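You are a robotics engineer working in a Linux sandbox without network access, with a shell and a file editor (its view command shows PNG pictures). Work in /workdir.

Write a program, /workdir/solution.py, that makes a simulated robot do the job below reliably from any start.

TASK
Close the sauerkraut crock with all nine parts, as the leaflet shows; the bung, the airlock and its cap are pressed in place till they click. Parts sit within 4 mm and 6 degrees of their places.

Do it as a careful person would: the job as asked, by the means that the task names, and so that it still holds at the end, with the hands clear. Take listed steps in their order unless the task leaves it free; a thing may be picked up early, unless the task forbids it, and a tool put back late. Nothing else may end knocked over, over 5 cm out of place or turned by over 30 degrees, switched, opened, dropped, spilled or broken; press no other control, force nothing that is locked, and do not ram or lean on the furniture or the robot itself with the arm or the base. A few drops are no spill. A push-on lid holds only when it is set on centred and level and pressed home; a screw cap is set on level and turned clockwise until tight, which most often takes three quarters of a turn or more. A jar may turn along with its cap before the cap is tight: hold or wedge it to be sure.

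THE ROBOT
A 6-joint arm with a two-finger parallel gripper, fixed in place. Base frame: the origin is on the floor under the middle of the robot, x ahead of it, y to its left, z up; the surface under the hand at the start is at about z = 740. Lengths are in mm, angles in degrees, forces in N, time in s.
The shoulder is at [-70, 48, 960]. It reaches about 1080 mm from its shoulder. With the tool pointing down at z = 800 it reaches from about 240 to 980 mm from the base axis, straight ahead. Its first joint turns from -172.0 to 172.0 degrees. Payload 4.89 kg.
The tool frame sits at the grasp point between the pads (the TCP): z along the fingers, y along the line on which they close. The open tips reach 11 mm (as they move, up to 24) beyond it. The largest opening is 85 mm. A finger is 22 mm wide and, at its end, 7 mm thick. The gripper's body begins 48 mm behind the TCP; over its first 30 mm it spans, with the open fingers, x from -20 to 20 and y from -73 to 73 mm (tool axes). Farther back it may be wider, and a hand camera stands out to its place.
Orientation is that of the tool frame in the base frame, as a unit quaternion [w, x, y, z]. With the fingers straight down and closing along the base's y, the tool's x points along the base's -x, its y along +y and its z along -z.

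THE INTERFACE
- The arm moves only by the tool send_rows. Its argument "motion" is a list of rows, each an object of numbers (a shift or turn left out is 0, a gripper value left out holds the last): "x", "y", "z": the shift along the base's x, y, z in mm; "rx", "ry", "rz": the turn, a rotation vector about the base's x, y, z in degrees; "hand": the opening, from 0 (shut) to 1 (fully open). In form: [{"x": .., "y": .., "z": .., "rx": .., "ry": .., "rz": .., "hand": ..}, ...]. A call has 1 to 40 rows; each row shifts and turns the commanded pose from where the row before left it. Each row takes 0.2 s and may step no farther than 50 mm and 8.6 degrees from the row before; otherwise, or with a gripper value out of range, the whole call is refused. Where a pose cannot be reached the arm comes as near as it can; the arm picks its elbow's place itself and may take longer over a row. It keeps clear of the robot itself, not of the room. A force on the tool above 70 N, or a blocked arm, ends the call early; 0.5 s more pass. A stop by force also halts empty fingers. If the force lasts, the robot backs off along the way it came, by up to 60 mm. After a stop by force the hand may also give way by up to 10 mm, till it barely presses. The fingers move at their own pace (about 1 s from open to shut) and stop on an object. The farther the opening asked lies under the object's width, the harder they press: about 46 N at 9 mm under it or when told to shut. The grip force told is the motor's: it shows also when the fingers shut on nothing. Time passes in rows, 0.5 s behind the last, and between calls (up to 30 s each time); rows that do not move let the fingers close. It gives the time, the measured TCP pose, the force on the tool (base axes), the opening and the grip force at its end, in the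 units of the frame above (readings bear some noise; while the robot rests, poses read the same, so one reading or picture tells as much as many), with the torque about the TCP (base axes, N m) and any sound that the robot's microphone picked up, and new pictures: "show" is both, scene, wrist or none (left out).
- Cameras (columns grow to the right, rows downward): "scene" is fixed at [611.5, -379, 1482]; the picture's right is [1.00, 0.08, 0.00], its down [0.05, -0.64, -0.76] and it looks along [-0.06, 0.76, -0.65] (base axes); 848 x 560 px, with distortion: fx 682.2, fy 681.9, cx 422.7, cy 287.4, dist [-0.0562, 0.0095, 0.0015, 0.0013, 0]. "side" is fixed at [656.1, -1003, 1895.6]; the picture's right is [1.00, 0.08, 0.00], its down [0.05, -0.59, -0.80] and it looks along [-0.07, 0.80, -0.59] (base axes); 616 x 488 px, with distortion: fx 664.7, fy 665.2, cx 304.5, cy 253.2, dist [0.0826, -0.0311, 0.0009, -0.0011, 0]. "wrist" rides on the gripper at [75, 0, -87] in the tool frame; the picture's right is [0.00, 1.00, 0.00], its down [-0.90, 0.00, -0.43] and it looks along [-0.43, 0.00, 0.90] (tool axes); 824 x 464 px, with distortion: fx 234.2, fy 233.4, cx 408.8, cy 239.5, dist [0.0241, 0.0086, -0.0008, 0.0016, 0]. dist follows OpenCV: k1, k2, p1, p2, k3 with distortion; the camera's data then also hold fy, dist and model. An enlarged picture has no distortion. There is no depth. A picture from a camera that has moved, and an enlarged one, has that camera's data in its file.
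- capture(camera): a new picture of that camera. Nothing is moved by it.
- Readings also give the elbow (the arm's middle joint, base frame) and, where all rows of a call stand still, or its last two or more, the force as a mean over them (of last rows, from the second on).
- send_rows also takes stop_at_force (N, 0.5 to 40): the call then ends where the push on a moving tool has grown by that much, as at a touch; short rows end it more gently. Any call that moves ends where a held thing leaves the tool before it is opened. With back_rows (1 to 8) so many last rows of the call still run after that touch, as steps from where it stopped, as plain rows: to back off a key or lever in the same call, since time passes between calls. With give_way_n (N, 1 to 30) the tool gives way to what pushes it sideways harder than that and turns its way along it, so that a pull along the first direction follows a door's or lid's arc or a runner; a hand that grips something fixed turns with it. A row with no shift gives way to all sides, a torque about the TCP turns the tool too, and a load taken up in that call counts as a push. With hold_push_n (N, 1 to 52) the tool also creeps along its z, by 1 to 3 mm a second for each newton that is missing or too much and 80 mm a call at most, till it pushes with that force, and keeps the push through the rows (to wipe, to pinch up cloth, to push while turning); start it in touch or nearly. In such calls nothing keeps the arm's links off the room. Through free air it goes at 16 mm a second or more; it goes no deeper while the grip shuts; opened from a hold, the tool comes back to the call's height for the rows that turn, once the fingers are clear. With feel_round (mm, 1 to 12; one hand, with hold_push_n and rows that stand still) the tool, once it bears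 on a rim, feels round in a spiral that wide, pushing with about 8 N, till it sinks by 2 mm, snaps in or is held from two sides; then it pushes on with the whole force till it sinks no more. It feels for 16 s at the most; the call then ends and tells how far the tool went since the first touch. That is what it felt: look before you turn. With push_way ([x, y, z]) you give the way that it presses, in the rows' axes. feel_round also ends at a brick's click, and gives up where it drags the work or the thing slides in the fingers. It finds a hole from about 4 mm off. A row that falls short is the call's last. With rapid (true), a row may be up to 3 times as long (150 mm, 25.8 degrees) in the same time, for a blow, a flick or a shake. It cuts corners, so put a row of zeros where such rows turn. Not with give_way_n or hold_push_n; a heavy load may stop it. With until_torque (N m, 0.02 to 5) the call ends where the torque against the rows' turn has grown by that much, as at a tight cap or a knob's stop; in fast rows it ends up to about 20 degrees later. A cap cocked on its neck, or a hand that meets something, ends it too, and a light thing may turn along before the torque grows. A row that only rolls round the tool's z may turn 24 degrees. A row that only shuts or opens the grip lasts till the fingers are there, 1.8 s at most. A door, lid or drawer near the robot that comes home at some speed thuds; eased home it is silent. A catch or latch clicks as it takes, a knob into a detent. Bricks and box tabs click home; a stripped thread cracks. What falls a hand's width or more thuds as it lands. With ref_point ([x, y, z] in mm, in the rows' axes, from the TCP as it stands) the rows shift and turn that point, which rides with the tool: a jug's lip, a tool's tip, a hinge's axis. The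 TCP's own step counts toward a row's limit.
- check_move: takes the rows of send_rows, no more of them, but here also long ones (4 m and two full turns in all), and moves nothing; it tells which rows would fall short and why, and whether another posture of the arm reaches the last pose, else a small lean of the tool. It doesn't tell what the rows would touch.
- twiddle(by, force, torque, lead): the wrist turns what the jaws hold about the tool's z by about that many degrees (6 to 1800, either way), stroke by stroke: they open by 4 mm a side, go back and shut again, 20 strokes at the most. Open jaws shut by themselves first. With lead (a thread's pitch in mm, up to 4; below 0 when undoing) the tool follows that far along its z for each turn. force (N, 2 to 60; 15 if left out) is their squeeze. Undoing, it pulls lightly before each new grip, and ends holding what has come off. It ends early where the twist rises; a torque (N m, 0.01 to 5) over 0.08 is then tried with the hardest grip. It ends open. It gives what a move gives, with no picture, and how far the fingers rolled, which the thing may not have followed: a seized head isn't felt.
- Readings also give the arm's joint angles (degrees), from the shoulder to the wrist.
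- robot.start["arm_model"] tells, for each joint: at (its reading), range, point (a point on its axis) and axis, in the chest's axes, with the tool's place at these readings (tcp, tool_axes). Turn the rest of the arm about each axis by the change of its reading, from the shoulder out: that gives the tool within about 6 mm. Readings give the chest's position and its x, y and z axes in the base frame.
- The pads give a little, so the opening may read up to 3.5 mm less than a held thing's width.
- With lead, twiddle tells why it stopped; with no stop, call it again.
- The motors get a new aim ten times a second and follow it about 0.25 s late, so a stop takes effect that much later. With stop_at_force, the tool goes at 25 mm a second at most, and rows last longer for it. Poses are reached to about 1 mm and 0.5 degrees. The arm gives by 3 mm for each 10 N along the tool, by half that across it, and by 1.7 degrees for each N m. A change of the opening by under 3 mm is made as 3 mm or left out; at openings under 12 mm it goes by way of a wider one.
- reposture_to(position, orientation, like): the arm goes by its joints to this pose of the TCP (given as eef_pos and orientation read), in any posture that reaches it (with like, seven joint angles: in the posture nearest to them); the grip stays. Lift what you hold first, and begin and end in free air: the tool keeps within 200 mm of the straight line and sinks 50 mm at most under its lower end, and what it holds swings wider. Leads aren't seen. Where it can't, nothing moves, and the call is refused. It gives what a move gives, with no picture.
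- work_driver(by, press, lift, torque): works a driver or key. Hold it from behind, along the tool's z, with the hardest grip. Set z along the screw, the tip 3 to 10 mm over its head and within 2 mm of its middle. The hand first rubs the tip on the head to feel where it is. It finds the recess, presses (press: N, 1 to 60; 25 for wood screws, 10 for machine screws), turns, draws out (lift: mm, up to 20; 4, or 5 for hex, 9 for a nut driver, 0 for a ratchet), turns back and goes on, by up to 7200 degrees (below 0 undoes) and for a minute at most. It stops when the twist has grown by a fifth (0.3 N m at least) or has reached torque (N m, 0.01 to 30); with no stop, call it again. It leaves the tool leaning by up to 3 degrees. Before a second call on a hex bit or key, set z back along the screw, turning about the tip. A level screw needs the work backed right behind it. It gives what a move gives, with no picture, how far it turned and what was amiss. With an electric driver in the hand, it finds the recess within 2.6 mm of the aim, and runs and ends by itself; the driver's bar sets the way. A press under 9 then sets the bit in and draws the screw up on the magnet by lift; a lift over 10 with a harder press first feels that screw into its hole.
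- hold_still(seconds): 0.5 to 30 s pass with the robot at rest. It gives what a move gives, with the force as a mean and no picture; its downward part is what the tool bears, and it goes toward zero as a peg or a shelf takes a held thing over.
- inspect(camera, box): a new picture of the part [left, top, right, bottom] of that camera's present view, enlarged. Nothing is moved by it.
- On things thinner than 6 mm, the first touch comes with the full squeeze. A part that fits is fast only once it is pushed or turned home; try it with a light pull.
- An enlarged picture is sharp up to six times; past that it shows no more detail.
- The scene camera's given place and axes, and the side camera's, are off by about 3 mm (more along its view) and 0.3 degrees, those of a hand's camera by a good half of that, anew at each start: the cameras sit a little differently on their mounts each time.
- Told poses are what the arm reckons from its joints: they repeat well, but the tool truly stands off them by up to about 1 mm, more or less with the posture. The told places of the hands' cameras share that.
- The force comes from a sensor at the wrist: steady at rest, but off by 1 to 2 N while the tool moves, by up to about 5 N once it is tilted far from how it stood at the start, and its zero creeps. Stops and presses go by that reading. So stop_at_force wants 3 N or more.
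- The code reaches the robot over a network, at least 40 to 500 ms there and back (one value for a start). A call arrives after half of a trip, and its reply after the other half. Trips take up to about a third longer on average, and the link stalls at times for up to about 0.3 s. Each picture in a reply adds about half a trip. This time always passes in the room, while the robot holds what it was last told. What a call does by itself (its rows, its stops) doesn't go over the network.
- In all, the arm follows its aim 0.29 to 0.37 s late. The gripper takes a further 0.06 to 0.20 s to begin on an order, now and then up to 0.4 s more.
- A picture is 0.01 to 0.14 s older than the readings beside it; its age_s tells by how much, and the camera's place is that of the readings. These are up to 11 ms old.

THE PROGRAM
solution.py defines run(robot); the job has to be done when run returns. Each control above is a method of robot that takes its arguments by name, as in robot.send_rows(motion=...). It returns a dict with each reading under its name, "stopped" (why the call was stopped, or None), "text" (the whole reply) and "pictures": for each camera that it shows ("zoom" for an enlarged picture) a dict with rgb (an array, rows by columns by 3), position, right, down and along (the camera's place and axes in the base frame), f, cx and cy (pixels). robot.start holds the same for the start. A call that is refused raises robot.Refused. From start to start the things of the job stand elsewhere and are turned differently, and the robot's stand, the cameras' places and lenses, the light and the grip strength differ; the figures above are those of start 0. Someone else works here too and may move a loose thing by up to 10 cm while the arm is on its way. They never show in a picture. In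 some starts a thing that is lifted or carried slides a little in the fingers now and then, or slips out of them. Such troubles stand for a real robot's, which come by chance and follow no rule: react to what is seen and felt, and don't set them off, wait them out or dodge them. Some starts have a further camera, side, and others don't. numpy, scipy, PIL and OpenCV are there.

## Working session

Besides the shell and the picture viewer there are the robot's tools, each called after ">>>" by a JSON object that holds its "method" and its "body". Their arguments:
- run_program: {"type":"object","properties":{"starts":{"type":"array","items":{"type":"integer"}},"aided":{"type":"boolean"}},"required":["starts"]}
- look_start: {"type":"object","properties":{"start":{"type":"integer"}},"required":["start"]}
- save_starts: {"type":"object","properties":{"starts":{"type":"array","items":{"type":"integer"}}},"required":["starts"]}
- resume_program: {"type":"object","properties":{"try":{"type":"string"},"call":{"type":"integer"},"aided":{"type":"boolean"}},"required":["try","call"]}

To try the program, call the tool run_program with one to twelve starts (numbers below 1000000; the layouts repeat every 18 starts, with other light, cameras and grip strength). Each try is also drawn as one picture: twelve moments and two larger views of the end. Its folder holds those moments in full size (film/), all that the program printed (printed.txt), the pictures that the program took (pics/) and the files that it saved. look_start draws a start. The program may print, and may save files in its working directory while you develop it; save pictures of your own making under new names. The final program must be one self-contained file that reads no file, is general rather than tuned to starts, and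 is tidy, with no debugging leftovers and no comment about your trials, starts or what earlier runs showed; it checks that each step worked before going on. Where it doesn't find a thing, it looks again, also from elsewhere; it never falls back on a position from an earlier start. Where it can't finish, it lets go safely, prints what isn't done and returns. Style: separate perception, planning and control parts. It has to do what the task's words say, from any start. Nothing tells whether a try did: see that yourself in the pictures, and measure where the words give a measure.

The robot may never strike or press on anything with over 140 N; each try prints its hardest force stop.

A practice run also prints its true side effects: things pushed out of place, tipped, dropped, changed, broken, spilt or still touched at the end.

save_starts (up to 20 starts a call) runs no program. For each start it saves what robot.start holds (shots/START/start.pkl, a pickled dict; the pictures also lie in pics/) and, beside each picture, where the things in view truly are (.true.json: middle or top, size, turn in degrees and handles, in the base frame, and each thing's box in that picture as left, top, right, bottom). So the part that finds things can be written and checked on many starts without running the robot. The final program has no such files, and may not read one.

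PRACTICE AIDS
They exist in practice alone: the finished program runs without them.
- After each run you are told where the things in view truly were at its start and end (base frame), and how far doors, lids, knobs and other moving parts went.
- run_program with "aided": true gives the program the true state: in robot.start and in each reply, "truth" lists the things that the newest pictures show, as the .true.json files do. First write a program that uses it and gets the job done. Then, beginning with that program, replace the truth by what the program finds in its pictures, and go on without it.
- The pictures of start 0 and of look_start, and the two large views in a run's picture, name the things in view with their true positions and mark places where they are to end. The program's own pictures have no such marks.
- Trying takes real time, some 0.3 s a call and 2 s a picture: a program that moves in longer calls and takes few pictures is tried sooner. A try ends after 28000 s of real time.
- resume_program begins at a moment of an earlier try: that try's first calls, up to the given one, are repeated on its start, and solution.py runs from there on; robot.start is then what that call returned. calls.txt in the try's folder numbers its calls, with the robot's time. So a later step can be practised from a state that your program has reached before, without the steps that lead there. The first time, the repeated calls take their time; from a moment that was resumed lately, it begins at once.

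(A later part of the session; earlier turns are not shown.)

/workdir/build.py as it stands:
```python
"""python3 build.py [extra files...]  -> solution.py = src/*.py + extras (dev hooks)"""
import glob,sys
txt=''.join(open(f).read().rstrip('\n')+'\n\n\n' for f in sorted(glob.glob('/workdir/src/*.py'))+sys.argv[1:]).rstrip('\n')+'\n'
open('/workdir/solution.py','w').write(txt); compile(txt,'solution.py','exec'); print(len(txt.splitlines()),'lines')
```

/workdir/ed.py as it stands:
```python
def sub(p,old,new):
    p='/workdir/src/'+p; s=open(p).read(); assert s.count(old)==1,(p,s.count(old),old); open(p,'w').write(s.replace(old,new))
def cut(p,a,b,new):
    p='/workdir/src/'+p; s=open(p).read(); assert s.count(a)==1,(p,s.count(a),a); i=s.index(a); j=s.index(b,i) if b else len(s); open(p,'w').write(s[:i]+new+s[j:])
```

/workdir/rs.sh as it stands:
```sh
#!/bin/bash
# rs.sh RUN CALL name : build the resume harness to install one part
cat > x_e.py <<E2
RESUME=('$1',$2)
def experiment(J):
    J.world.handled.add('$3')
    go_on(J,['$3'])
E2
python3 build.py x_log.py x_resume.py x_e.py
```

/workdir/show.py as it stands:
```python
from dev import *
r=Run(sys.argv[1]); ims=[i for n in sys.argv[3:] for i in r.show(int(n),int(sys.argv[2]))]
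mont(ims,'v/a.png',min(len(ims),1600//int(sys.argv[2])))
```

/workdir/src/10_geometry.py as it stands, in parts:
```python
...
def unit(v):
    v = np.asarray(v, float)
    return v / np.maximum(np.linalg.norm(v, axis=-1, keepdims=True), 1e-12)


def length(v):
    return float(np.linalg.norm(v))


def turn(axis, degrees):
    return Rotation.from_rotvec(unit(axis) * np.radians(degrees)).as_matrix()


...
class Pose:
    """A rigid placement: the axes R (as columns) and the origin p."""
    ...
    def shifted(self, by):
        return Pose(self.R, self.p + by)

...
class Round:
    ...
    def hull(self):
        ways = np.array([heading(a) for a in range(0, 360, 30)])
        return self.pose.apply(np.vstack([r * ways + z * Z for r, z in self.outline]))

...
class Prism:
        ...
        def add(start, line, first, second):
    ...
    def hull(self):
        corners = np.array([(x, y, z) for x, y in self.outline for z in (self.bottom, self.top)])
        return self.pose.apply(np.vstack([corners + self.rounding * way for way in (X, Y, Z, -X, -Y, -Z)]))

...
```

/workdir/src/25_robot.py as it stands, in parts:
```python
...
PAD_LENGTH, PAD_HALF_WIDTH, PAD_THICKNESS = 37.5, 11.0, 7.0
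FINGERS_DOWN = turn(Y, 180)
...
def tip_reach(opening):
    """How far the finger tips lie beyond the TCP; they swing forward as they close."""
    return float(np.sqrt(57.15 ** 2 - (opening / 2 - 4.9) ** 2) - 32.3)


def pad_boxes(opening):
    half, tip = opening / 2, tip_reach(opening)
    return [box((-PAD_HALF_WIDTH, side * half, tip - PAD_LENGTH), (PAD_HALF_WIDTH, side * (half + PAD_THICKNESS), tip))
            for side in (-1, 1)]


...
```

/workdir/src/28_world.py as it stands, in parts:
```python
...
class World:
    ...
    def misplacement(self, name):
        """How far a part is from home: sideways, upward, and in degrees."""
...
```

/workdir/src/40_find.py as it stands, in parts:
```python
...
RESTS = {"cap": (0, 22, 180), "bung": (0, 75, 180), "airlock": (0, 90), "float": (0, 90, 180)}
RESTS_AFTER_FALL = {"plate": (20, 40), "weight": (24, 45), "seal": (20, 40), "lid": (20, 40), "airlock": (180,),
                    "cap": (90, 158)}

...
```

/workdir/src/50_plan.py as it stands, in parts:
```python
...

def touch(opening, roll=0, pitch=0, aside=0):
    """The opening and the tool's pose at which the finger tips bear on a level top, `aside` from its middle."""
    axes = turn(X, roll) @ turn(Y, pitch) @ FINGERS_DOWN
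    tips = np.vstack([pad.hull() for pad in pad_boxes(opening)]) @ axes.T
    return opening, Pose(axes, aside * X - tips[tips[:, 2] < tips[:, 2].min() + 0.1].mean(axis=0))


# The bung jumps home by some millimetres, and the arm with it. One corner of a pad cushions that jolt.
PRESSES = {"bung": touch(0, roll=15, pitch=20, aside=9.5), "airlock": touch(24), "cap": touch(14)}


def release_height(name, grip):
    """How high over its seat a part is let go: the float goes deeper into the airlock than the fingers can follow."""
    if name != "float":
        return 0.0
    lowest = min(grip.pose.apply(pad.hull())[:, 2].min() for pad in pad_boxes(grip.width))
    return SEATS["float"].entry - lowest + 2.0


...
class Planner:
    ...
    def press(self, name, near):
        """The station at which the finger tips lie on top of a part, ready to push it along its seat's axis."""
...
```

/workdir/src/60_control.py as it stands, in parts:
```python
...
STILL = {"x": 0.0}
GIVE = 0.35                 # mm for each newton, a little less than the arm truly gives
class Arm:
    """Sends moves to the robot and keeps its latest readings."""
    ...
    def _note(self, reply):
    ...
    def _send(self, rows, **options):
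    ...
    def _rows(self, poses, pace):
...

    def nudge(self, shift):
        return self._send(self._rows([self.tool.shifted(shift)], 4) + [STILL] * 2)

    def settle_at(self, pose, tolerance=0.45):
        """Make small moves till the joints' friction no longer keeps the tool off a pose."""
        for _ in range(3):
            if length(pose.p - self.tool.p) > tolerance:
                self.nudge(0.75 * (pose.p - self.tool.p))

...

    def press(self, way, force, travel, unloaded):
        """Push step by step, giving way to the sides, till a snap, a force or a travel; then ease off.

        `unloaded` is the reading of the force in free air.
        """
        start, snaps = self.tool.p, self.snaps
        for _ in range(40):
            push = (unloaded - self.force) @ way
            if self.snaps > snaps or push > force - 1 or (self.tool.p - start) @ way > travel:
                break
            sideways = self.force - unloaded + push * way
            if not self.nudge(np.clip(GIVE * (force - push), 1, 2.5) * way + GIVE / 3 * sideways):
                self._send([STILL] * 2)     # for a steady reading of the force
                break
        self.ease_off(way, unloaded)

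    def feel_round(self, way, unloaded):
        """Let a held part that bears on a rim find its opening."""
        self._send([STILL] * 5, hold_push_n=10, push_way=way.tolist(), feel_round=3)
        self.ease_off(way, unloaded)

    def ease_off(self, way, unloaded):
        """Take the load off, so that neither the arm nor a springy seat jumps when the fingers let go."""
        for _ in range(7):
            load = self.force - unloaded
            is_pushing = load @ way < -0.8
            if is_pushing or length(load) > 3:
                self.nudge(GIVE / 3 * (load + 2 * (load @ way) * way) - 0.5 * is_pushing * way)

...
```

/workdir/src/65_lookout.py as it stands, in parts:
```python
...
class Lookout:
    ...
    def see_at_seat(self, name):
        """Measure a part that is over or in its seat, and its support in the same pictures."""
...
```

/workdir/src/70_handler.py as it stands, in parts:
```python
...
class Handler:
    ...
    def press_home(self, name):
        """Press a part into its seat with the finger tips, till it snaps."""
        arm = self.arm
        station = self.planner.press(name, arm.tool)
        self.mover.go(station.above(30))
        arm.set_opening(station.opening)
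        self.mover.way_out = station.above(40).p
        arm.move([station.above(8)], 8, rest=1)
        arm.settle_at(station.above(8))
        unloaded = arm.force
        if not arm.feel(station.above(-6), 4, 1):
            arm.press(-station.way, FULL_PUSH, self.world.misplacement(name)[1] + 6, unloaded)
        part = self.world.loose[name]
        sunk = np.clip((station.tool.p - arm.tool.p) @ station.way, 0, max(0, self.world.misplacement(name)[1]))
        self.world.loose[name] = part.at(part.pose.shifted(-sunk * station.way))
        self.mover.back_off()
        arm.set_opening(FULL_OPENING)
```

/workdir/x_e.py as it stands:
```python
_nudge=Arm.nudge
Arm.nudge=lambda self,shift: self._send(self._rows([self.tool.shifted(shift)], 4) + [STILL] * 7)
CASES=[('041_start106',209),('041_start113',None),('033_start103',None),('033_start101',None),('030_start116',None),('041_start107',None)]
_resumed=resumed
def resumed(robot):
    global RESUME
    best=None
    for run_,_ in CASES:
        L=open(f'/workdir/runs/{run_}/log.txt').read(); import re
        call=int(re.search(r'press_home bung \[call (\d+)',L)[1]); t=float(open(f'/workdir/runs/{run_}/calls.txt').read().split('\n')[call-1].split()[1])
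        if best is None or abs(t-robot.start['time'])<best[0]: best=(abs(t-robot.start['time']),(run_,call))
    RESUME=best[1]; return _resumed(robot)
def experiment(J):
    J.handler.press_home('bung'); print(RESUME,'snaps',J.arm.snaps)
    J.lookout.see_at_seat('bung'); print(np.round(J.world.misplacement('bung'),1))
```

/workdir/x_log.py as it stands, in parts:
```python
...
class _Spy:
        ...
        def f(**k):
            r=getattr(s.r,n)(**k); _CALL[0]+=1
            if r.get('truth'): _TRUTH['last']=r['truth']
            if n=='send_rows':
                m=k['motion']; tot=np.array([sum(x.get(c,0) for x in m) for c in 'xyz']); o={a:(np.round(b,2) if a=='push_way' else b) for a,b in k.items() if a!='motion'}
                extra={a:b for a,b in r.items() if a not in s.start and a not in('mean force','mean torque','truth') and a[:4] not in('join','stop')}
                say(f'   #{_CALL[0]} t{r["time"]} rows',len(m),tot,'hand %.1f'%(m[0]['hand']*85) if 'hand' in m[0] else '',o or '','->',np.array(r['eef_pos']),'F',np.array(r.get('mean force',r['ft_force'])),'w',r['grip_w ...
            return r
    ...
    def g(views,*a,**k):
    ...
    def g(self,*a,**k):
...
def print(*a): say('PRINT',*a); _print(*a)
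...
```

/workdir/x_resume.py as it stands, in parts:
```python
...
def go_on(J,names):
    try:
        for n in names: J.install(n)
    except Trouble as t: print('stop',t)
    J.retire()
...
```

```bash
cd /workdir; cut -c1-150 runs/044_start106/log.txt; ls runs/044_start106/film
```

```text
press_home bung [call 0, cpu 0]
   #1 t392.2 rows 12 [  6.6   2.9 -23.5]   -> [488.8 501.7 968.4] F [ 0.1 -0.   1.2] w 85.30 0.00  
   #2 t394.7 rows 2 [0. 0. 0.] hand 0.0  -> [488.8 501.7 967.9] F [0.4 0.1 1.1] w 0.00 43.20  
   #3 t396.4 rows 4 [  0.5   0.1 -21.5]   -> [489.8 501.7 946.2] F [ 0.2 -0.2  1.3] w 0.00 43.00  
   #4 t398.8 rows 8 [-0.4  0.1  0.2]   -> [488.7 501.8 946.2] F [ 0.6 -0.1  1.3] w 0.00 42.70  
   #5 t401.3 rows 8 [ 0.5 -0.   0.2]   -> [489.8 501.9 946.4] F [ 0.4 -0.1  1.1] w 0.00 42.90  
   #6 t403.8 rows 8 [-0.4 -0.1  0. ]   -> [489.8 501.9 946.4] F [ 0.4 -0.1  1.1] w 0.00 43.40  
   #7 t407.0 rows 14 [ -0.5  -0.1 -14. ]  {'stop_at_force': 4} -> [489.3 502.3 937.1] F [ 1.1 -0.1  1.6] w 0.00 43.30 TOUCH 
   #8 t409.5 rows 8 [ 0.1 -0.  -2.5]   -> [489.3 502.3 937. ] F [-0.  -0.3  5.8] w 0.00 43.30  
   #9 t411.9 rows 8 [-0.1 -0.  -2.5]   -> [489.9 502.9 936. ] F [ 1.1  1.6 10.1] w 0.00 42.80  
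   #10 t414.4 rows 8 [ 0.1  0.2 -2.5]   -> [490.7 503.3 935.1] F [ 2.7  3.3 12.9] w 0.00 43.00  
   #11 t416.8 rows 8 [ 0.3  0.4 -2.5]   -> [491.2 503.6 934.2] F [ 1.4  2.9 17.5] w 0.00 43.50  
   #12 t419.3 rows 8 [ 0.1  0.3 -2.5]   -> [491.5 503.8 933.8] F [ 0.   2.  20.9] w 0.00 42.70  
   #13 t421.8 rows 8 [-0.1  0.2 -2.5]   -> [491.6 503.9 933.1] F [ 1.1  1.2 27.4] w 0.00 43.50  
   #14 t424.2 rows 8 [ 0.1  0.2 -2.5]   -> [492.  504.2 932.7] F [ 0.2  0.8 32. ] w 0.00 43.10  
   #15 t426.7 rows 8 [-0.   0.1 -2.5]   -> [493.6 505.4 933. ] F [ 2.9  3.6 37. ] w 0.00 42.80  
   #16 t429.2 rows 8 [ 0.3  0.4 -2.5]   -> [493.6 505.3 933.1] F [ 1.3  2.7 42. ] w 0.00 43.20  
   #17 t431.6 rows 8 [ 0.1  0.3 -2.5]   -> [493.6 505.3 933.1] F [ 0.3  2.3 48.8] w 0.00 42.80  
   #18 t434.1 rows 8 [-0.   0.3 -2.5]   -> [493.7 505.5 933. ] F [-0.8 -0.5 54. ] w 0.00 43.20  
   #19 t436.6 rows 8 [-0.2 -0.1 -1.1]   -> [493.8 505.4 933. ] F [-0.7  2.1 56.3] w 0.00 43.40  
   #20 t439.8 rows 12 [-0.1  0.3 19.8]   -> [493.1 505.3 933.6] F [ 5.9  1.7 12.3] w 0.00 42.90  
   #21 t442.5 rows 9 [0.6 0.2 4.4]   -> [491.7 505.1 934.7] F [2.4 1.4 5.3] w 0.00 42.90  
   #22 t444.9 rows 8 [0.2 0.2 2. ]   -> [490.7 505.2 935.3] F [ 0.8 -0.6  3.2] w 0.00 43.30  
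   #23 t447.4 rows 8 [ 0.1 -0.1  1.2]   -> [491.7 505.8 937.1] F [ 0.5 -0.1  2.7] w 0.00 43.30  
   #24 t449.9 rows 8 [0.  0.  1.1]   -> [490.6 504.8 938.5] F [0.1 0.8 5.3] w 0.00 42.70  
   #25 t452.3 rows 8 [-0.   0.1  2. ]   -> [491.7 506.2 940.9] F [1.2 1.9 4.5] w 0.00 43.40  
   #26 t454.8 rows 8 [0.1 0.2 1.7]   -> [491.5 505.2 941.2] F [ 0.3 -0.5  0.9] w 0.00 43.30  
   #27 t456.4 rows 4 [-1.  -1.6 17.9]   -> [490.  503.6 959. ] F [ 0.6 -0.2  0.2] w 0.00 43.40  
   #28 t457.9 rows 3 [-0.6 -1.8 19.4]   -> [488.6 501.6 978.5] F [ 0.  -0.5  0.7] w 0.00 43.10  
   #29 t460.4 rows 2 [0. 0. 0.] hand 85.0  -> [488.6 501.7 978.4] F [ 0.  -0.3  0.4] w 85.30 0.00  
PRINT ('041_start106', 209) snaps 0
see_at_seat bung [call 29, cpu 0]
  fit0 fit_body other v [0, 1] 0.62 [0.59, 0.65] mid [484.2 497.9 822.5] tilt 0.4 yaw 46.9 moved [-0.1 -0.6  0.3] 0.1deg
  fit1 fit_body lid v [0, 1] 0.68 [0.58, 0.78] mid [482.4 497.3 875.2] tilt 0.2 yaw -13.7 moved [-0.  -0.   0.1] 0.0deg
  fit2 fit_body bung v [0, 1] 0.24 [0.3, 0.18] mid [483.2 500.7 898.7] tilt 3.9 yaw 1.5 moved [0.7 2.5 0. ] 4.0deg
  fit3 fit_body bung v [0, 1] 0.24 [0.32, 0.15] mid [483.3 500.6 898.7] tilt 4.4 yaw 1.5 moved [0.8 2.4 0.1] 4.5deg
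   => bung False [1.  4.9 0.2]
PRINT [1.  4.9 0.2]
end cpu 1.33
00_0s.png
01_19s.png
02_73s.png
03_92s.png
04_120s.png
05_148s.png
06_188s.png
07_223s.png
08_284s.png
09_338s.png
10_409s.png
11_461s.png
```

```bash
cd /workdir; python3 - <<'E'
from ed import *
sub('50_plan.py','touch(0, roll=15, pitch=20, aside=9.5)','touch(10, pitch=22)')
sub('60_control.py','''            if not self.nudge(np.clip(GIVE * (force - push), 1, 2.5) * way + GIVE / 3 * sideways):
''','''            drift = self.tool.p - start - ((self.tool.p - start) @ way) * way
            if not self.nudge(np.clip(GIVE * (force - push), 1, 2.5) * way + GIVE / 3 * sideways - 0.6 * drift):
''')
E
python3 build.py x_log.py x_resume.py x_e.py
```

```text
2521 lines
```

>>> {"method": "resume_program", "body": {"try": "041_start106", "call": 209}}

```text
start 106: the program ran to its end; ended at 435 s after 23 calls; force stops 0; side effects: none; picture: runs/045_start106/film.png
truly, at the start (base frame, mm): sauerkraut crock middle [483.0, 499.0, 804.0], turned -132.0 degrees; press plate middle [409.0, 663.0, 770.0], turned -45.0 degrees; half-moon weight middle [297.0, 430.0, 763.0], turned 78.0 degrees; half-moon weight middle [331.0, 791.0, 769.0], turned -45.0 degrees; crock seal middle [192.0, 614.0, 757.0], turned 91.0 degrees; crock lid middle [778.0, 417.0, 768.0], turned -108.0 degrees; airlock float middle [721.0, 128.0, 769.0], turned -147.0 degrees; rubber bung middle [514.0, 217.0, 752.0], turned 57.0 degrees; airlock middle [582.0, 70.0, 758.0], turned 77.0 degrees; airlock cap middle [681.0, 85.0, 755.0], turned 44.0 degrees
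truly, at the end (base frame, mm): sauerkraut crock middle [483.0, 499.0, 804.0], turned -132.0 degrees; half-moon weight middle [509.0, 474.0, 830.0], turned -132.0 degrees; crock seal middle [483.0, 499.0, 857.0], turned 41.0 degrees; crock lid middle [483.0, 498.0, 874.0], turned -17.0 degrees; airlock float middle [720.0, 128.0, 769.0], turned -147.0 degrees; rubber bung middle [483.0, 498.0, 893.0], turned 76.0 degrees; airlock middle [582.0, 70.0, 758.0], turned 77.0 degrees; airlock cap middle [680.0, 85.0, 754.0], turned 44.0 degrees; green work board middle [509.0, 467.0, 754.0], turned -45.0 degrees; crock leaflet middle [544.0, 771.0, 873.0], turned -45.0 degrees
('041_start106', 209) snaps 1
[ 0.1 -0.4  0.2]
```

```bash
cd /workdir; cut -c1-250 runs/045_start106/log.txt | sed -n 5,24p
```

```text
   #4 t398.0 rows 8 [-0.3 -0.3 -0.1]   -> [480.9 497.7 945.9] F [ 0.6 -0.2  1.2] w 10.10 0.10  
   #5 t400.5 rows 8 [ 0.6  0.4 -0.1]   -> [482.1 498.6 945.8] F [ 0.3 -0.3  0.9] w 10.10 0.10  
   #6 t402.9 rows 8 [-0.3 -0.3 -0. ]   -> [482.1 498.6 945.8] F [ 0.3 -0.3  0.9] w 10.10 0.00  
   #7 t406.2 rows 15 [ -0.4  -0.4 -14. ]  {'stop_at_force': 4} -> [481.6 497.7 937.4] F [0.2 0.4 2.1] w 10.10 0.10 TOUCH 
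   #8 t408.7 rows 8 [-0.   0.1 -2.5]   -> [481.6 497.8 937.3] F [-0.8 -0.2  7.9] w 10.10 0.00  
   #9 t411.1 rows 8 [-0.1 -0.  -2.5]   -> [481.8 497.7 937.2] F [-1.4 -0.8 12.6] w 10.10 0.20  
   #10 t413.6 rows 8 [-0.3 -0.1 -2.5]   -> [482.1 497.7 936.8] F [ 0.5 -1.2 16.9] w 10.10 0.30  
   #11 t416.1 rows 8 [-0.3 -0.1 -2.5]   -> [482.6 497.6 936.3] F [ 2.2 -1.5 20.9] w 10.10 0.20  
   #12 t418.5 rows 8 [-0.4 -0.1 -2.5]   -> [483.2 497.4 935.8] F [ 3.3 -1.8 24. ] w 10.10 0.40  
   #13 t421.0 rows 8 [-0.6  0.  -2.5]   -> [483.5 497.6 935. ] F [ 5.3 -3.1 29.2] w 10.10 0.60  
   #14 t423.5 rows 8 [-0.6 -0.3 -2.5]   -> [481.7 497.7 931.6] F [ 3.  -1.3 31. ] w 10.10 0.00  {'heard': 'snap'}
   #15 t426.3 rows 10 [ 0.3 -0.1 11. ]   -> [479.9 497.3 931.6] F [ 2.1 -0.   3.6] w 10.10 0.00  
   #16 t428.8 rows 8 [0.2 0.  1.5]   -> [480.  496.9 932.7] F [0.5 0.3 1.1] w 10.10 0.00  
   #17 t430.4 rows 4 [ 0.7  0.5 18. ]   -> [480.3 498.1 950.5] F [ 0.4 -0.1  0. ] w 10.10 0.10  
   #18 t432.1 rows 4 [ 1.5  0.1 27.3]   -> [482.1 498.  977.7] F [ 0.5 -0.1  0.9] w 10.10 0.00  
   #19 t434.4 rows 2 [0. 0. 0.] hand 85.0  -> [482.1 497.9 977.6] F [ 0.6 -0.   0.8] w 84.80 0.10  
PRINT ('041_start106', 209) snaps 1
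see_at_seat bung [call 19, cpu 0]
  fit0 fit_body other v [0, 1] 0.76 [0.81, 0.71] mid [484.  499.  822.6] tilt 0.4 yaw 47.0 moved [-0.3  0.4  0.5] 0.2deg
  fit1 fit_body lid v [0, 1] 0.79 [0.81, 0.78] mid [482.2 498.3 875.3] tilt 0.2 yaw -13.7 moved [-0.  -0.   0.1] 0.0deg
```

```bash
cd /workdir; echo 0 > cnt; python3 - <<'E'
s=open('x_e.py').read()
s=s[:s.index('def experiment')]+'''_note=Arm._note; _REC=[]
def _nt(self,reply):
    _note(self,reply); _REC.append((self.tool,self.force,np.array(reply.get('mean torque',reply['ft_torque'])),self.stopped,self.snaps,np.array(reply['ft_force'])))
Arm._note=_nt
VARIANTS=[(10,0,22,2),(10,0,22,-2),(10,0,22,3.5),(10,0,22,-3.5)]
def experiment(J):
    k=int(open('/workdir/cnt').read()); open('/workdir/cnt','w').write(str(k+1)); v=VARIANTS[k%len(VARIANTS)]
    PRESSES['bung']=touch(*v)
    J.handler.press_home('bung'); print(RESUME,v,'snaps',J.arm.snaps)
    i0=next(i for i,r in enumerate(_REC) if r[3] and 'asked' in r[3]); T0,F0,M0=_REC[i0-1][:3]; P0=_REC[i0][0].p; out=[]
    ux=unit(T0.R[:,0]*(1,1,0)); uy=T0.R[:,1]
    for T,F,M,st,sn,raw in _REC[i0+1:]:
        d=T.p-P0; f=F-F0; out.append('(%.1f %.1f %.1f|%.0f %.0f %.0f)'%(d@ux,d@uy,d[2],f@ux,f@uy,f[2])+('STOP%.0f'%length(raw) if st else ''))
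        if sn or f[2]>54: break
        m=T.R.T@(M-M0); g=T.R.T@f; lever=(g[0]*0.0235-m[1])/g[2]*1000
    print(' '.join(out[-5:]),'edge x %.1f'%lever)
    J.lookout.see_at_seat('bung'); print(np.round(J.world.misplacement('bung'),1))
'''
open('x_e.py','w').write(s)
E
python3 build.py x_log.py x_resume.py x_e.py
```

```text
2535 lines
```

>>> {"method": "resume_program", "body": {"try": "041_start106", "call": 209}}

```text
start 106: the program ran to its end; ended at 435 s after 23 calls; force stops 0; side effects: none; picture: runs/046_start106/film.png
truly, at the start (base frame, mm): sauerkraut crock middle [483.0, 499.0, 804.0], turned -132.0 degrees; press plate middle [409.0, 663.0, 770.0], turned -45.0 degrees; half-moon weight middle [297.0, 430.0, 763.0], turned 78.0 degrees; half-moon weight middle [331.0, 791.0, 769.0], turned -45.0 degrees; crock seal middle [192.0, 614.0, 757.0], turned 91.0 degrees; crock lid middle [778.0, 417.0, 768.0], turned -108.0 degrees; airlock float middle [721.0, 128.0, 769.0], turned -147.0 degrees; rubber bung middle [514.0, 217.0, 752.0], turned 57.0 degrees; airlock middle [582.0, 70.0, 758.0], turned 77.0 degrees; airlock cap middle [681.0, 85.0, 755.0], turned 44.0 degrees
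truly, at the end (base frame, mm): sauerkraut crock middle [483.0, 499.0, 804.0], turned -132.0 degrees; press plate middle [483.0, 499.0, 825.0], turned -21.0 degrees; half-moon weight middle [509.0, 474.0, 830.0], turned -132.0 degrees; crock seal middle [482.0, 499.0, 857.0], turned 41.0 degrees; crock lid middle [482.0, 498.0, 874.0], turned -17.0 degrees; airlock float middle [720.0, 128.0, 769.0], turned -147.0 degrees; rubber bung middle [482.0, 498.0, 893.0], turned 76.0 degrees; airlock middle [582.0, 70.0, 758.0], turned 77.0 degrees; airlock cap middle [680.0, 85.0, 754.0], turned 45.0 degrees; green work board middle [509.0, 467.0, 754.0], turned -45.0 degrees; crock leaflet middle [544.0, 771.0, 873.0], turned -45.0 degrees
('041_start106', 209) (10, 0, 22, 2) snaps 1
(-1.0 -0.2 -1.0|-1 -1 15) (-1.3 -0.3 -1.6|-3 -1 19) (-2.0 -0.2 -2.5|-5 -2 22) (-2.0 -0.5 -2.8|-6 -0 25) (0.1 -0.0 -6.1|-6 -3 31) edge x -15.8
[ 0.1 -0.3  0.2]
```

>>> {"method": "resume_program", "body": {"try": "041_start106", "call": 209}}

```text
start 106: the program ran to its end; ended at 433 s after 22 calls; force stops 0; side effects: none; picture: runs/047_start106/film.png
truly, at the start (base frame, mm): sauerkraut crock middle [483.0, 499.0, 804.0], turned -132.0 degrees; press plate middle [409.0, 663.0, 770.0], turned -45.0 degrees; half-moon weight middle [297.0, 430.0, 763.0], turned 78.0 degrees; half-moon weight middle [331.0, 791.0, 769.0], turned -45.0 degrees; crock seal middle [192.0, 614.0, 757.0], turned 91.0 degrees; crock lid middle [778.0, 417.0, 768.0], turned -108.0 degrees; airlock float middle [721.0, 128.0, 769.0], turned -147.0 degrees; rubber bung middle [514.0, 217.0, 752.0], turned 57.0 degrees; airlock middle [582.0, 70.0, 758.0], turned 77.0 degrees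; airlock cap middle [681.0, 85.0, 755.0], turned 44.0 degrees
truly, at the end (base frame, mm): sauerkraut crock middle [483.0, 499.0, 804.0], turned -132.0 degrees; half-moon weight middle [509.0, 474.0, 830.0], turned -132.0 degrees; crock seal middle [483.0, 499.0, 857.0], turned 41.0 degrees; crock lid middle [483.0, 498.0, 874.0], turned -17.0 degrees; airlock float middle [721.0, 128.0, 769.0], turned -147.0 degrees; rubber bung middle [483.0, 498.0, 893.0], turned 76.0 degrees; airlock middle [582.0, 70.0, 758.0], turned 77.0 degrees; airlock cap middle [680.0, 85.0, 754.0], turned 44.0 degrees; green work board middle [509.0, 467.0, 754.0], turned -45.0 degrees; crock leaflet middle [544.0, 771.0, 873.0], turned -45.0 degrees
('041_start106', 209) (10, 0, 22, -2) snaps 1
(0.7 0.1 -0.8|3 -1 16) (1.1 -0.0 -1.4|5 -1 20) (2.0 -0.2 -2.2|8 -1 25) (2.0 -0.2 -2.5|8 -2 30) (-0.5 0.0 -5.8|7 -1 32) edge x -10.8
[ 0.1 -0.4  0.2]
```

>>> {"method": "resume_program", "body": {"try": "041_start106", "call": 209}}

```text
start 106: the program ran to its end; ended at 437 s after 24 calls; force stops 0; side effects: none; picture: runs/048_start106/film.png
truly, at the start (base frame, mm): sauerkraut crock middle [483.0, 499.0, 804.0], turned -132.0 degrees; press plate middle [409.0, 663.0, 770.0], turned -45.0 degrees; half-moon weight middle [297.0, 430.0, 763.0], turned 78.0 degrees; half-moon weight middle [331.0, 791.0, 769.0], turned -45.0 degrees; crock seal middle [192.0, 614.0, 757.0], turned 91.0 degrees; crock lid middle [778.0, 417.0, 768.0], turned -108.0 degrees; airlock float middle [721.0, 128.0, 769.0], turned -147.0 degrees; rubber bung middle [514.0, 217.0, 752.0], turned 57.0 degrees; airlock middle [582.0, 70.0, 758.0], turned 77.0 degrees; airlock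 cap middle [681.0, 85.0, 755.0], turned 44.0 degrees
truly, at the end (base frame, mm): sauerkraut crock middle [483.0, 499.0, 804.0], turned -132.0 degrees; press plate middle [483.0, 499.0, 825.0], turned -21.0 degrees; half-moon weight middle [509.0, 474.0, 830.0], turned -132.0 degrees; crock seal middle [482.0, 499.0, 857.0], turned 41.0 degrees; crock lid middle [482.0, 498.0, 874.0], turned -17.0 degrees; airlock float middle [720.0, 128.0, 769.0], turned -147.0 degrees; rubber bung middle [482.0, 498.0, 893.0], turned 76.0 degrees; airlock middle [582.0, 70.0, 758.0], turned 77.0 degrees; airlock cap middle [680.0, 85.0, 754.0], turned 45.0 degrees; green work board middle [509.0, 467.0, 754.0], turned -45.0 degrees; crock leaflet middle [544.0, 771.0, 873.0], turned -45.0 degrees
('041_start106', 209) (10, 0, 22, 3.5) snaps 1
(-1.7 -0.2 -1.7|-2 -2 18) (-2.0 -0.4 -2.4|-5 -2 23) (-1.9 -0.3 -2.6|-5 -3 26) (-2.1 0.0 -3.0|-6 -3 32) (0.5 -0.4 -6.1|-2 -1 32) edge x -5.9
[ 0.1 -0.3  0.2]
```

>>> {"method": "resume_program", "body": {"try": "041_start106", "call": 209}}

```text
start 106: the program ran to its end; ended at 433 s after 22 calls; force stops 0; side effects: none; picture: runs/049_start106/film.png
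truly, at the start (base frame, mm): sauerkraut crock middle [483.0, 499.0, 804.0], turned -132.0 degrees; press plate middle [409.0, 663.0, 770.0], turned -45.0 degrees; half-moon weight middle [297.0, 430.0, 763.0], turned 78.0 degrees; half-moon weight middle [331.0, 791.0, 769.0], turned -45.0 degrees; crock seal middle [192.0, 614.0, 757.0], turned 91.0 degrees; crock lid middle [778.0, 417.0, 768.0], turned -108.0 degrees; airlock float middle [721.0, 128.0, 769.0], turned -147.0 degrees; rubber bung middle [514.0, 217.0, 752.0], turned 57.0 degrees; airlock middle [582.0, 70.0, 758.0], turned 77.0 degrees; airlock cap middle [681.0, 85.0, 755.0], turned 44.0 degrees
truly, at the end (base frame, mm): sauerkraut crock middle [483.0, 499.0, 804.0], turned -132.0 degrees; half-moon weight middle [509.0, 474.0, 830.0], turned -132.0 degrees; crock seal middle [483.0, 499.0, 857.0], turned 41.0 degrees; crock lid middle [483.0, 498.0, 874.0], turned -17.0 degrees; airlock float middle [721.0, 128.0, 769.0], turned -147.0 degrees; rubber bung middle [483.0, 498.0, 893.0], turned 76.0 degrees; airlock middle [582.0, 70.0, 758.0], turned 77.0 degrees; airlock cap middle [680.0, 85.0, 754.0], turned 44.0 degrees; green work board middle [509.0, 467.0, 754.0], turned -45.0 degrees; crock leaflet middle [544.0, 771.0, 873.0], turned -45.0 degrees
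('041_start106', 209) (10, 0, 22, -3.5) snaps 1
(0.7 -0.0 -0.7|2 -1 16) (1.6 0.1 -1.4|5 -1 20) (1.9 0.2 -2.3|8 -2 25) (1.8 -0.1 -2.5|9 -0 29) (-0.4 -0.0 -6.0|9 -2 33) edge x -13.5
[ 0.1 -0.4  0.2]
```

```bash
cd /workdir; export OMP_NUM_THREADS=1; python3 show.py 044_start106 420 3; head -3 runs/044_start106/calls.txt; tail -2 runs/044_start106/calls.txt
```

```text
1 0.2 s inspect
2 4.2 s send_rows
3 4.5 s inspect
241 460.6 s inspect
242 460.9 s inspect
```

View /workdir/v/a.png

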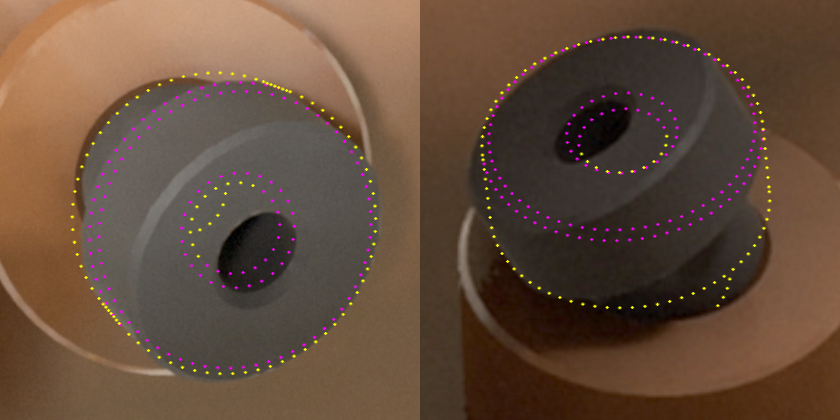

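```bash
cd /workdir; cp x_e.py x_e_press.py; python3 - <<'E'
from ed import *
cut('50_plan.py','def touch(opening, roll=0','def release_height(name, grip):','''def touch(opening, pitch=0):
    """The opening and the tool's pose at which the finger tips bear on the middle of a level top."""
    axes = turn(Y, pitch) @ FINGERS_DOWN
    return opening, Pose(axes, -axes @ (PAD_HALF_WIDTH * np.sign(pitch) * -X + tip_reach(opening) * Z))


# The bung jumps home by some millimetres, and the arm with it. The pads' edges cushion that better than their ends.
PRESSES = {"bung": touch(10, pitch=22), "airlock": touch(24), "cap": touch(14)}


''')
cut('60_control.py','    def nudge(self, shift):','    def settle_at(','''    def nudge(self, shift, rest=2):
        return self._send(self._rows([self.tool.shifted(shift)], 4) + [STILL] * rest)

''')
cut('60_control.py','    def press(self, way, force','    def feel_round(','''    def press(self, way, force, travel, unloaded, steadiness=0.0):
        """Push step by step till a snap, a force or a travel; then ease off.

        `unloaded` is the reading of the force in free air. The tool gives way to the sides, but each step takes
        back the share `steadiness` of that drift.
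        """
        start, snaps = self.tool.p, self.snaps
        for _ in range(40):
            push, gone = (unloaded - self.force) @ way, (self.tool.p - start) @ way
            if self.snaps > snaps or push > force - 1 or gone > travel:
                break
            aside = GIVE / 3 * (self.force - unloaded + push * way) - steadiness * (self.tool.p - start - gone * way)
            if not self.nudge(np.clip(GIVE * (force - push), 1, 2.5) * way + aside, rest=5):
                self._send([STILL] * 2)     # for a steady reading of the force
                break
        self.ease_off(way, unloaded)

''')
sub('70_handler.py','self.world.misplacement(name)[1] + 6, unloaded)','self.world.misplacement(name)[1] + 6, unloaded, steadiness=0.6)')
sub('40_find.py','''"lid": (20, 40), "airlock": (180,),
                    "cap": (90, 158)}''','''"lid": (20, 40), "bung": (25,),
                    "airlock": (180,), "cap": (90, 158)}''')
E
python3 - <<'E'
import os; os.chdir('/workdir')
from dev import *
axes=turn(Y,22)@FINGERS_DOWN; tips=np.vstack([p.hull() for p in pad_boxes(10)])@axes.T
print(-tips[tips[:,2]<tips[:,2].min()+.1].mean(0), PRESSES['bung'][1].p, PRESSES['cap'][1].p)
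E
cat > x_e.py <<'E'
RESUME=('041_start106',209)
def experiment(J):
    J.world.handled.add('bung'); go_on(J,['bung'])
E
python3 build.py x_log.py x_resume.py x_e.py
```

```text
[-0.89 -0.   27.16] [-0.89  0.   27.16] [-0.    0.   24.81]
2508 lines
```

```bash
cd /workdir; python3 - <<'E'
from ed import *
sub('50_plan.py','''    return opening, Pose(axes, -axes @ (PAD_HALF_WIDTH * np.sign(pitch) * -X + tip_reach(opening) * Z))
''','''    return opening, Pose(axes, -axes @ (-PAD_HALF_WIDTH * np.sign(pitch), 0, tip_reach(opening)))
''')
E
./rs.sh 044_start106 242 bung
```

```text
2509 lines
```

>>> {"method": "resume_program", "body": {"try": "044_start106", "call": 242}}

```text
start 106: the program ran to its end; ended at 559 s after 57 calls; force stops 0; side effects: none; picture: runs/050_start106/film.png
truly, at the start (base frame, mm): sauerkraut crock middle [483.0, 499.0, 804.0], turned -132.0 degrees; press plate middle [409.0, 663.0, 770.0], turned -45.0 degrees; half-moon weight middle [297.0, 430.0, 763.0], turned 78.0 degrees; half-moon weight middle [331.0, 791.0, 769.0], turned -45.0 degrees; crock seal middle [192.0, 614.0, 757.0], turned 91.0 degrees; crock lid middle [778.0, 417.0, 768.0], turned -108.0 degrees; airlock float middle [721.0, 128.0, 769.0], turned -147.0 degrees; rubber bung middle [514.0, 217.0, 752.0], turned 57.0 degrees; airlock middle [582.0, 70.0, 758.0], turned 77.0 degrees; airlock cap middle [681.0, 85.0, 755.0], turned 44.0 degrees
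truly, at the end (base frame, mm): sauerkraut crock middle [483.0, 498.0, 804.0], turned -132.0 degrees; crock seal middle [482.0, 499.0, 857.0], turned 41.0 degrees; crock lid middle [482.0, 497.0, 874.0], turned -16.0 degrees; airlock float middle [720.0, 128.0, 769.0], turned -147.0 degrees; rubber bung middle [482.0, 497.0, 893.0], turned -1.0 degrees; airlock middle [582.0, 70.0, 758.0], turned 77.0 degrees; airlock cap middle [680.0, 85.0, 754.0], turned 44.0 degrees; green work board middle [509.0, 467.0, 754.0], turned -45.0 degrees; crock leaflet middle [544.0, 771.0, 873.0], turned -45.0 degrees
```

```bash
cd /workdir; grep -v "^   #" runs/050_start106/log.txt | cut -c1-170 | head -60; grep "snap\|limit" runs/050_start106/log.txt | cut -c1-200
```

```text
install bung [call 0, cpu 0]
fetch bung [call 0, cpu 0]
study bung [call 0, cpu 0]
  fit0 recognise bung v [0, 1] 0.78 [0.78, 0.78] mid [483.  500.  899.6] tilt 26.4 yaw -2.6 
see_at_seat bung [call 3, cpu 2]
  fit1 fit_body other v [2, 3] 0.72 [0.84, 0.63] mid [484.3 498.1 822.5] tilt 0.4 yaw 46.9 moved [-0.1 -0.4  0.4] 0.2deg
  fit2 fit_body lid v [2, 3] 0.79 [0.84, 0.75] mid [482.4 497.4 875.2] tilt 0.2 yaw -13.7 moved [-0.  -0.   0.1] 0.0deg
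  fit3 fit_body bung v [2, 3] 0.78 [0.77, 0.79] mid [482.9 500.  899.9] tilt 26.5 yaw -2.5 moved [-0.  -0.   0.3] 0.1deg
  fit4 fit_body bung v [2, 3] 0.23 [0.3, 0.16] mid [482.  501.1 899.4] tilt 0.2 yaw -1.4 moved [-0.9  1.1 -0.5] 0.0deg
   => bung True [ 2.7  6.2 26.6]
transfer bung [call 5, cpu 3]
   grip pitch 0 w 30 p [-0.  0. 38.] lean 26 open 48
take bung [call 5, cpu 4]
confirm bung [call 6, cpu 4]
  fit5 fit_body bung v [0, 1, 4, 5] 0.78 [0.77, 0.78, 0.79, 0.79] mid [482.9 500.  899.5] tilt 26.4 yaw -2.6 moved [-0.   0.  -0.5] 0.1deg
put bung [call 14, cpu 4]
line_up bung [call 14, cpu 4]
see_at_seat bung [call 15, cpu 4]
  fit6 fit_body other v [6, 7] 0.62 [0.68, 0.57] mid [484.2 497.3 821.9] tilt 0.2 yaw 46.9 moved [-0.1 -0.9 -0.7] 0.3deg
  fit7 fit_body lid v [6, 7] 0.66 [0.67, 0.64] mid [482.3 496.9 874.6] tilt 0.1 yaw -13.7 moved [ 0. -0. -0.] 0.0deg
  fit8 fit_body bung v [6, 7] 0.64 [0.71, 0.57] mid [483.9 496.4 931.8] tilt 0.9 yaw 1.3 moved [ 0.6 -0.5 -0.3] 0.7deg
secure bung [call 32, cpu 5]
see_at_seat bung [call 32, cpu 5]
  fit9 fit_body other v [8, 9] 0.65 [0.7, 0.61] mid [483.7 497.2 822.2] tilt 0.2 yaw 46.8 moved [-0.5 -0.1  0.3] 0.1deg
  fit10 fit_body lid v [8, 9] 0.71 [0.68, 0.74] mid [481.8 496.8 875. ] tilt 0.1 yaw -13.8 moved [-0.   0.   0.1] 0.1deg
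  fit11 fit_body bung v [8, 9] 0.76 [0.78, 0.74] mid [481.9 496.9 898.4] tilt 0.2 yaw 1.3 moved [-0.6 -0.2  0.4] 0.2deg
  fit12 fit_body bung v [8, 9] 0.76 [0.78, 0.74] mid [481.9 496.9 898.5] tilt 0.2 yaw 1.3 moved [0. 0. 0.] 0.1deg
   => bung True [0.2 5.  0.1]
press_home bung [call 34, cpu 5]
see_at_seat bung [call 51, cpu 5]
  fit13 fit_body other v [10, 11] 0.73 [0.81, 0.66] mid [483.5 497.6 822.4] tilt 0.2 yaw 46.9 moved [-0.2  0.4  0.2] 0.2deg
  fit14 fit_body lid v [10, 11] 0.79 [0.81, 0.78] mid [481.7 497.1 875.2] tilt 0.2 yaw -13.7 moved [0. 0. 0.] 0.1deg
  fit15 fit_body bung v [10, 11] 0.67 [0.68, 0.65] mid [481.7 497.1 893.3] tilt 0.6 yaw 1.3 moved [-0.2  0.2 -0.2] 0.4deg
  fit16 fit_body bung v [10, 11] 0.67 [0.68, 0.65] mid [481.7 497.1 893.3] tilt 0.4 yaw 1.3 moved [ 0. -0.  0.] 0.2deg
   => bung True [ 0.1 -0.4  0.2]
retire [call 53, cpu 6]
end cpu 5.92
   #46 t545.1 rows 6 [-0.4  0.3 -2.5]   -> [481.1 496.8 931.6] F [ 0.6 -2.5 35.2] w 10.50 0.80  {'heard': 'snap'}
```

```bash
cd /workdir; python3 build.py x_log.py; awk 'length>120{print FILENAME": "FNR}' src/*.py
```

```text
2473 lines
```

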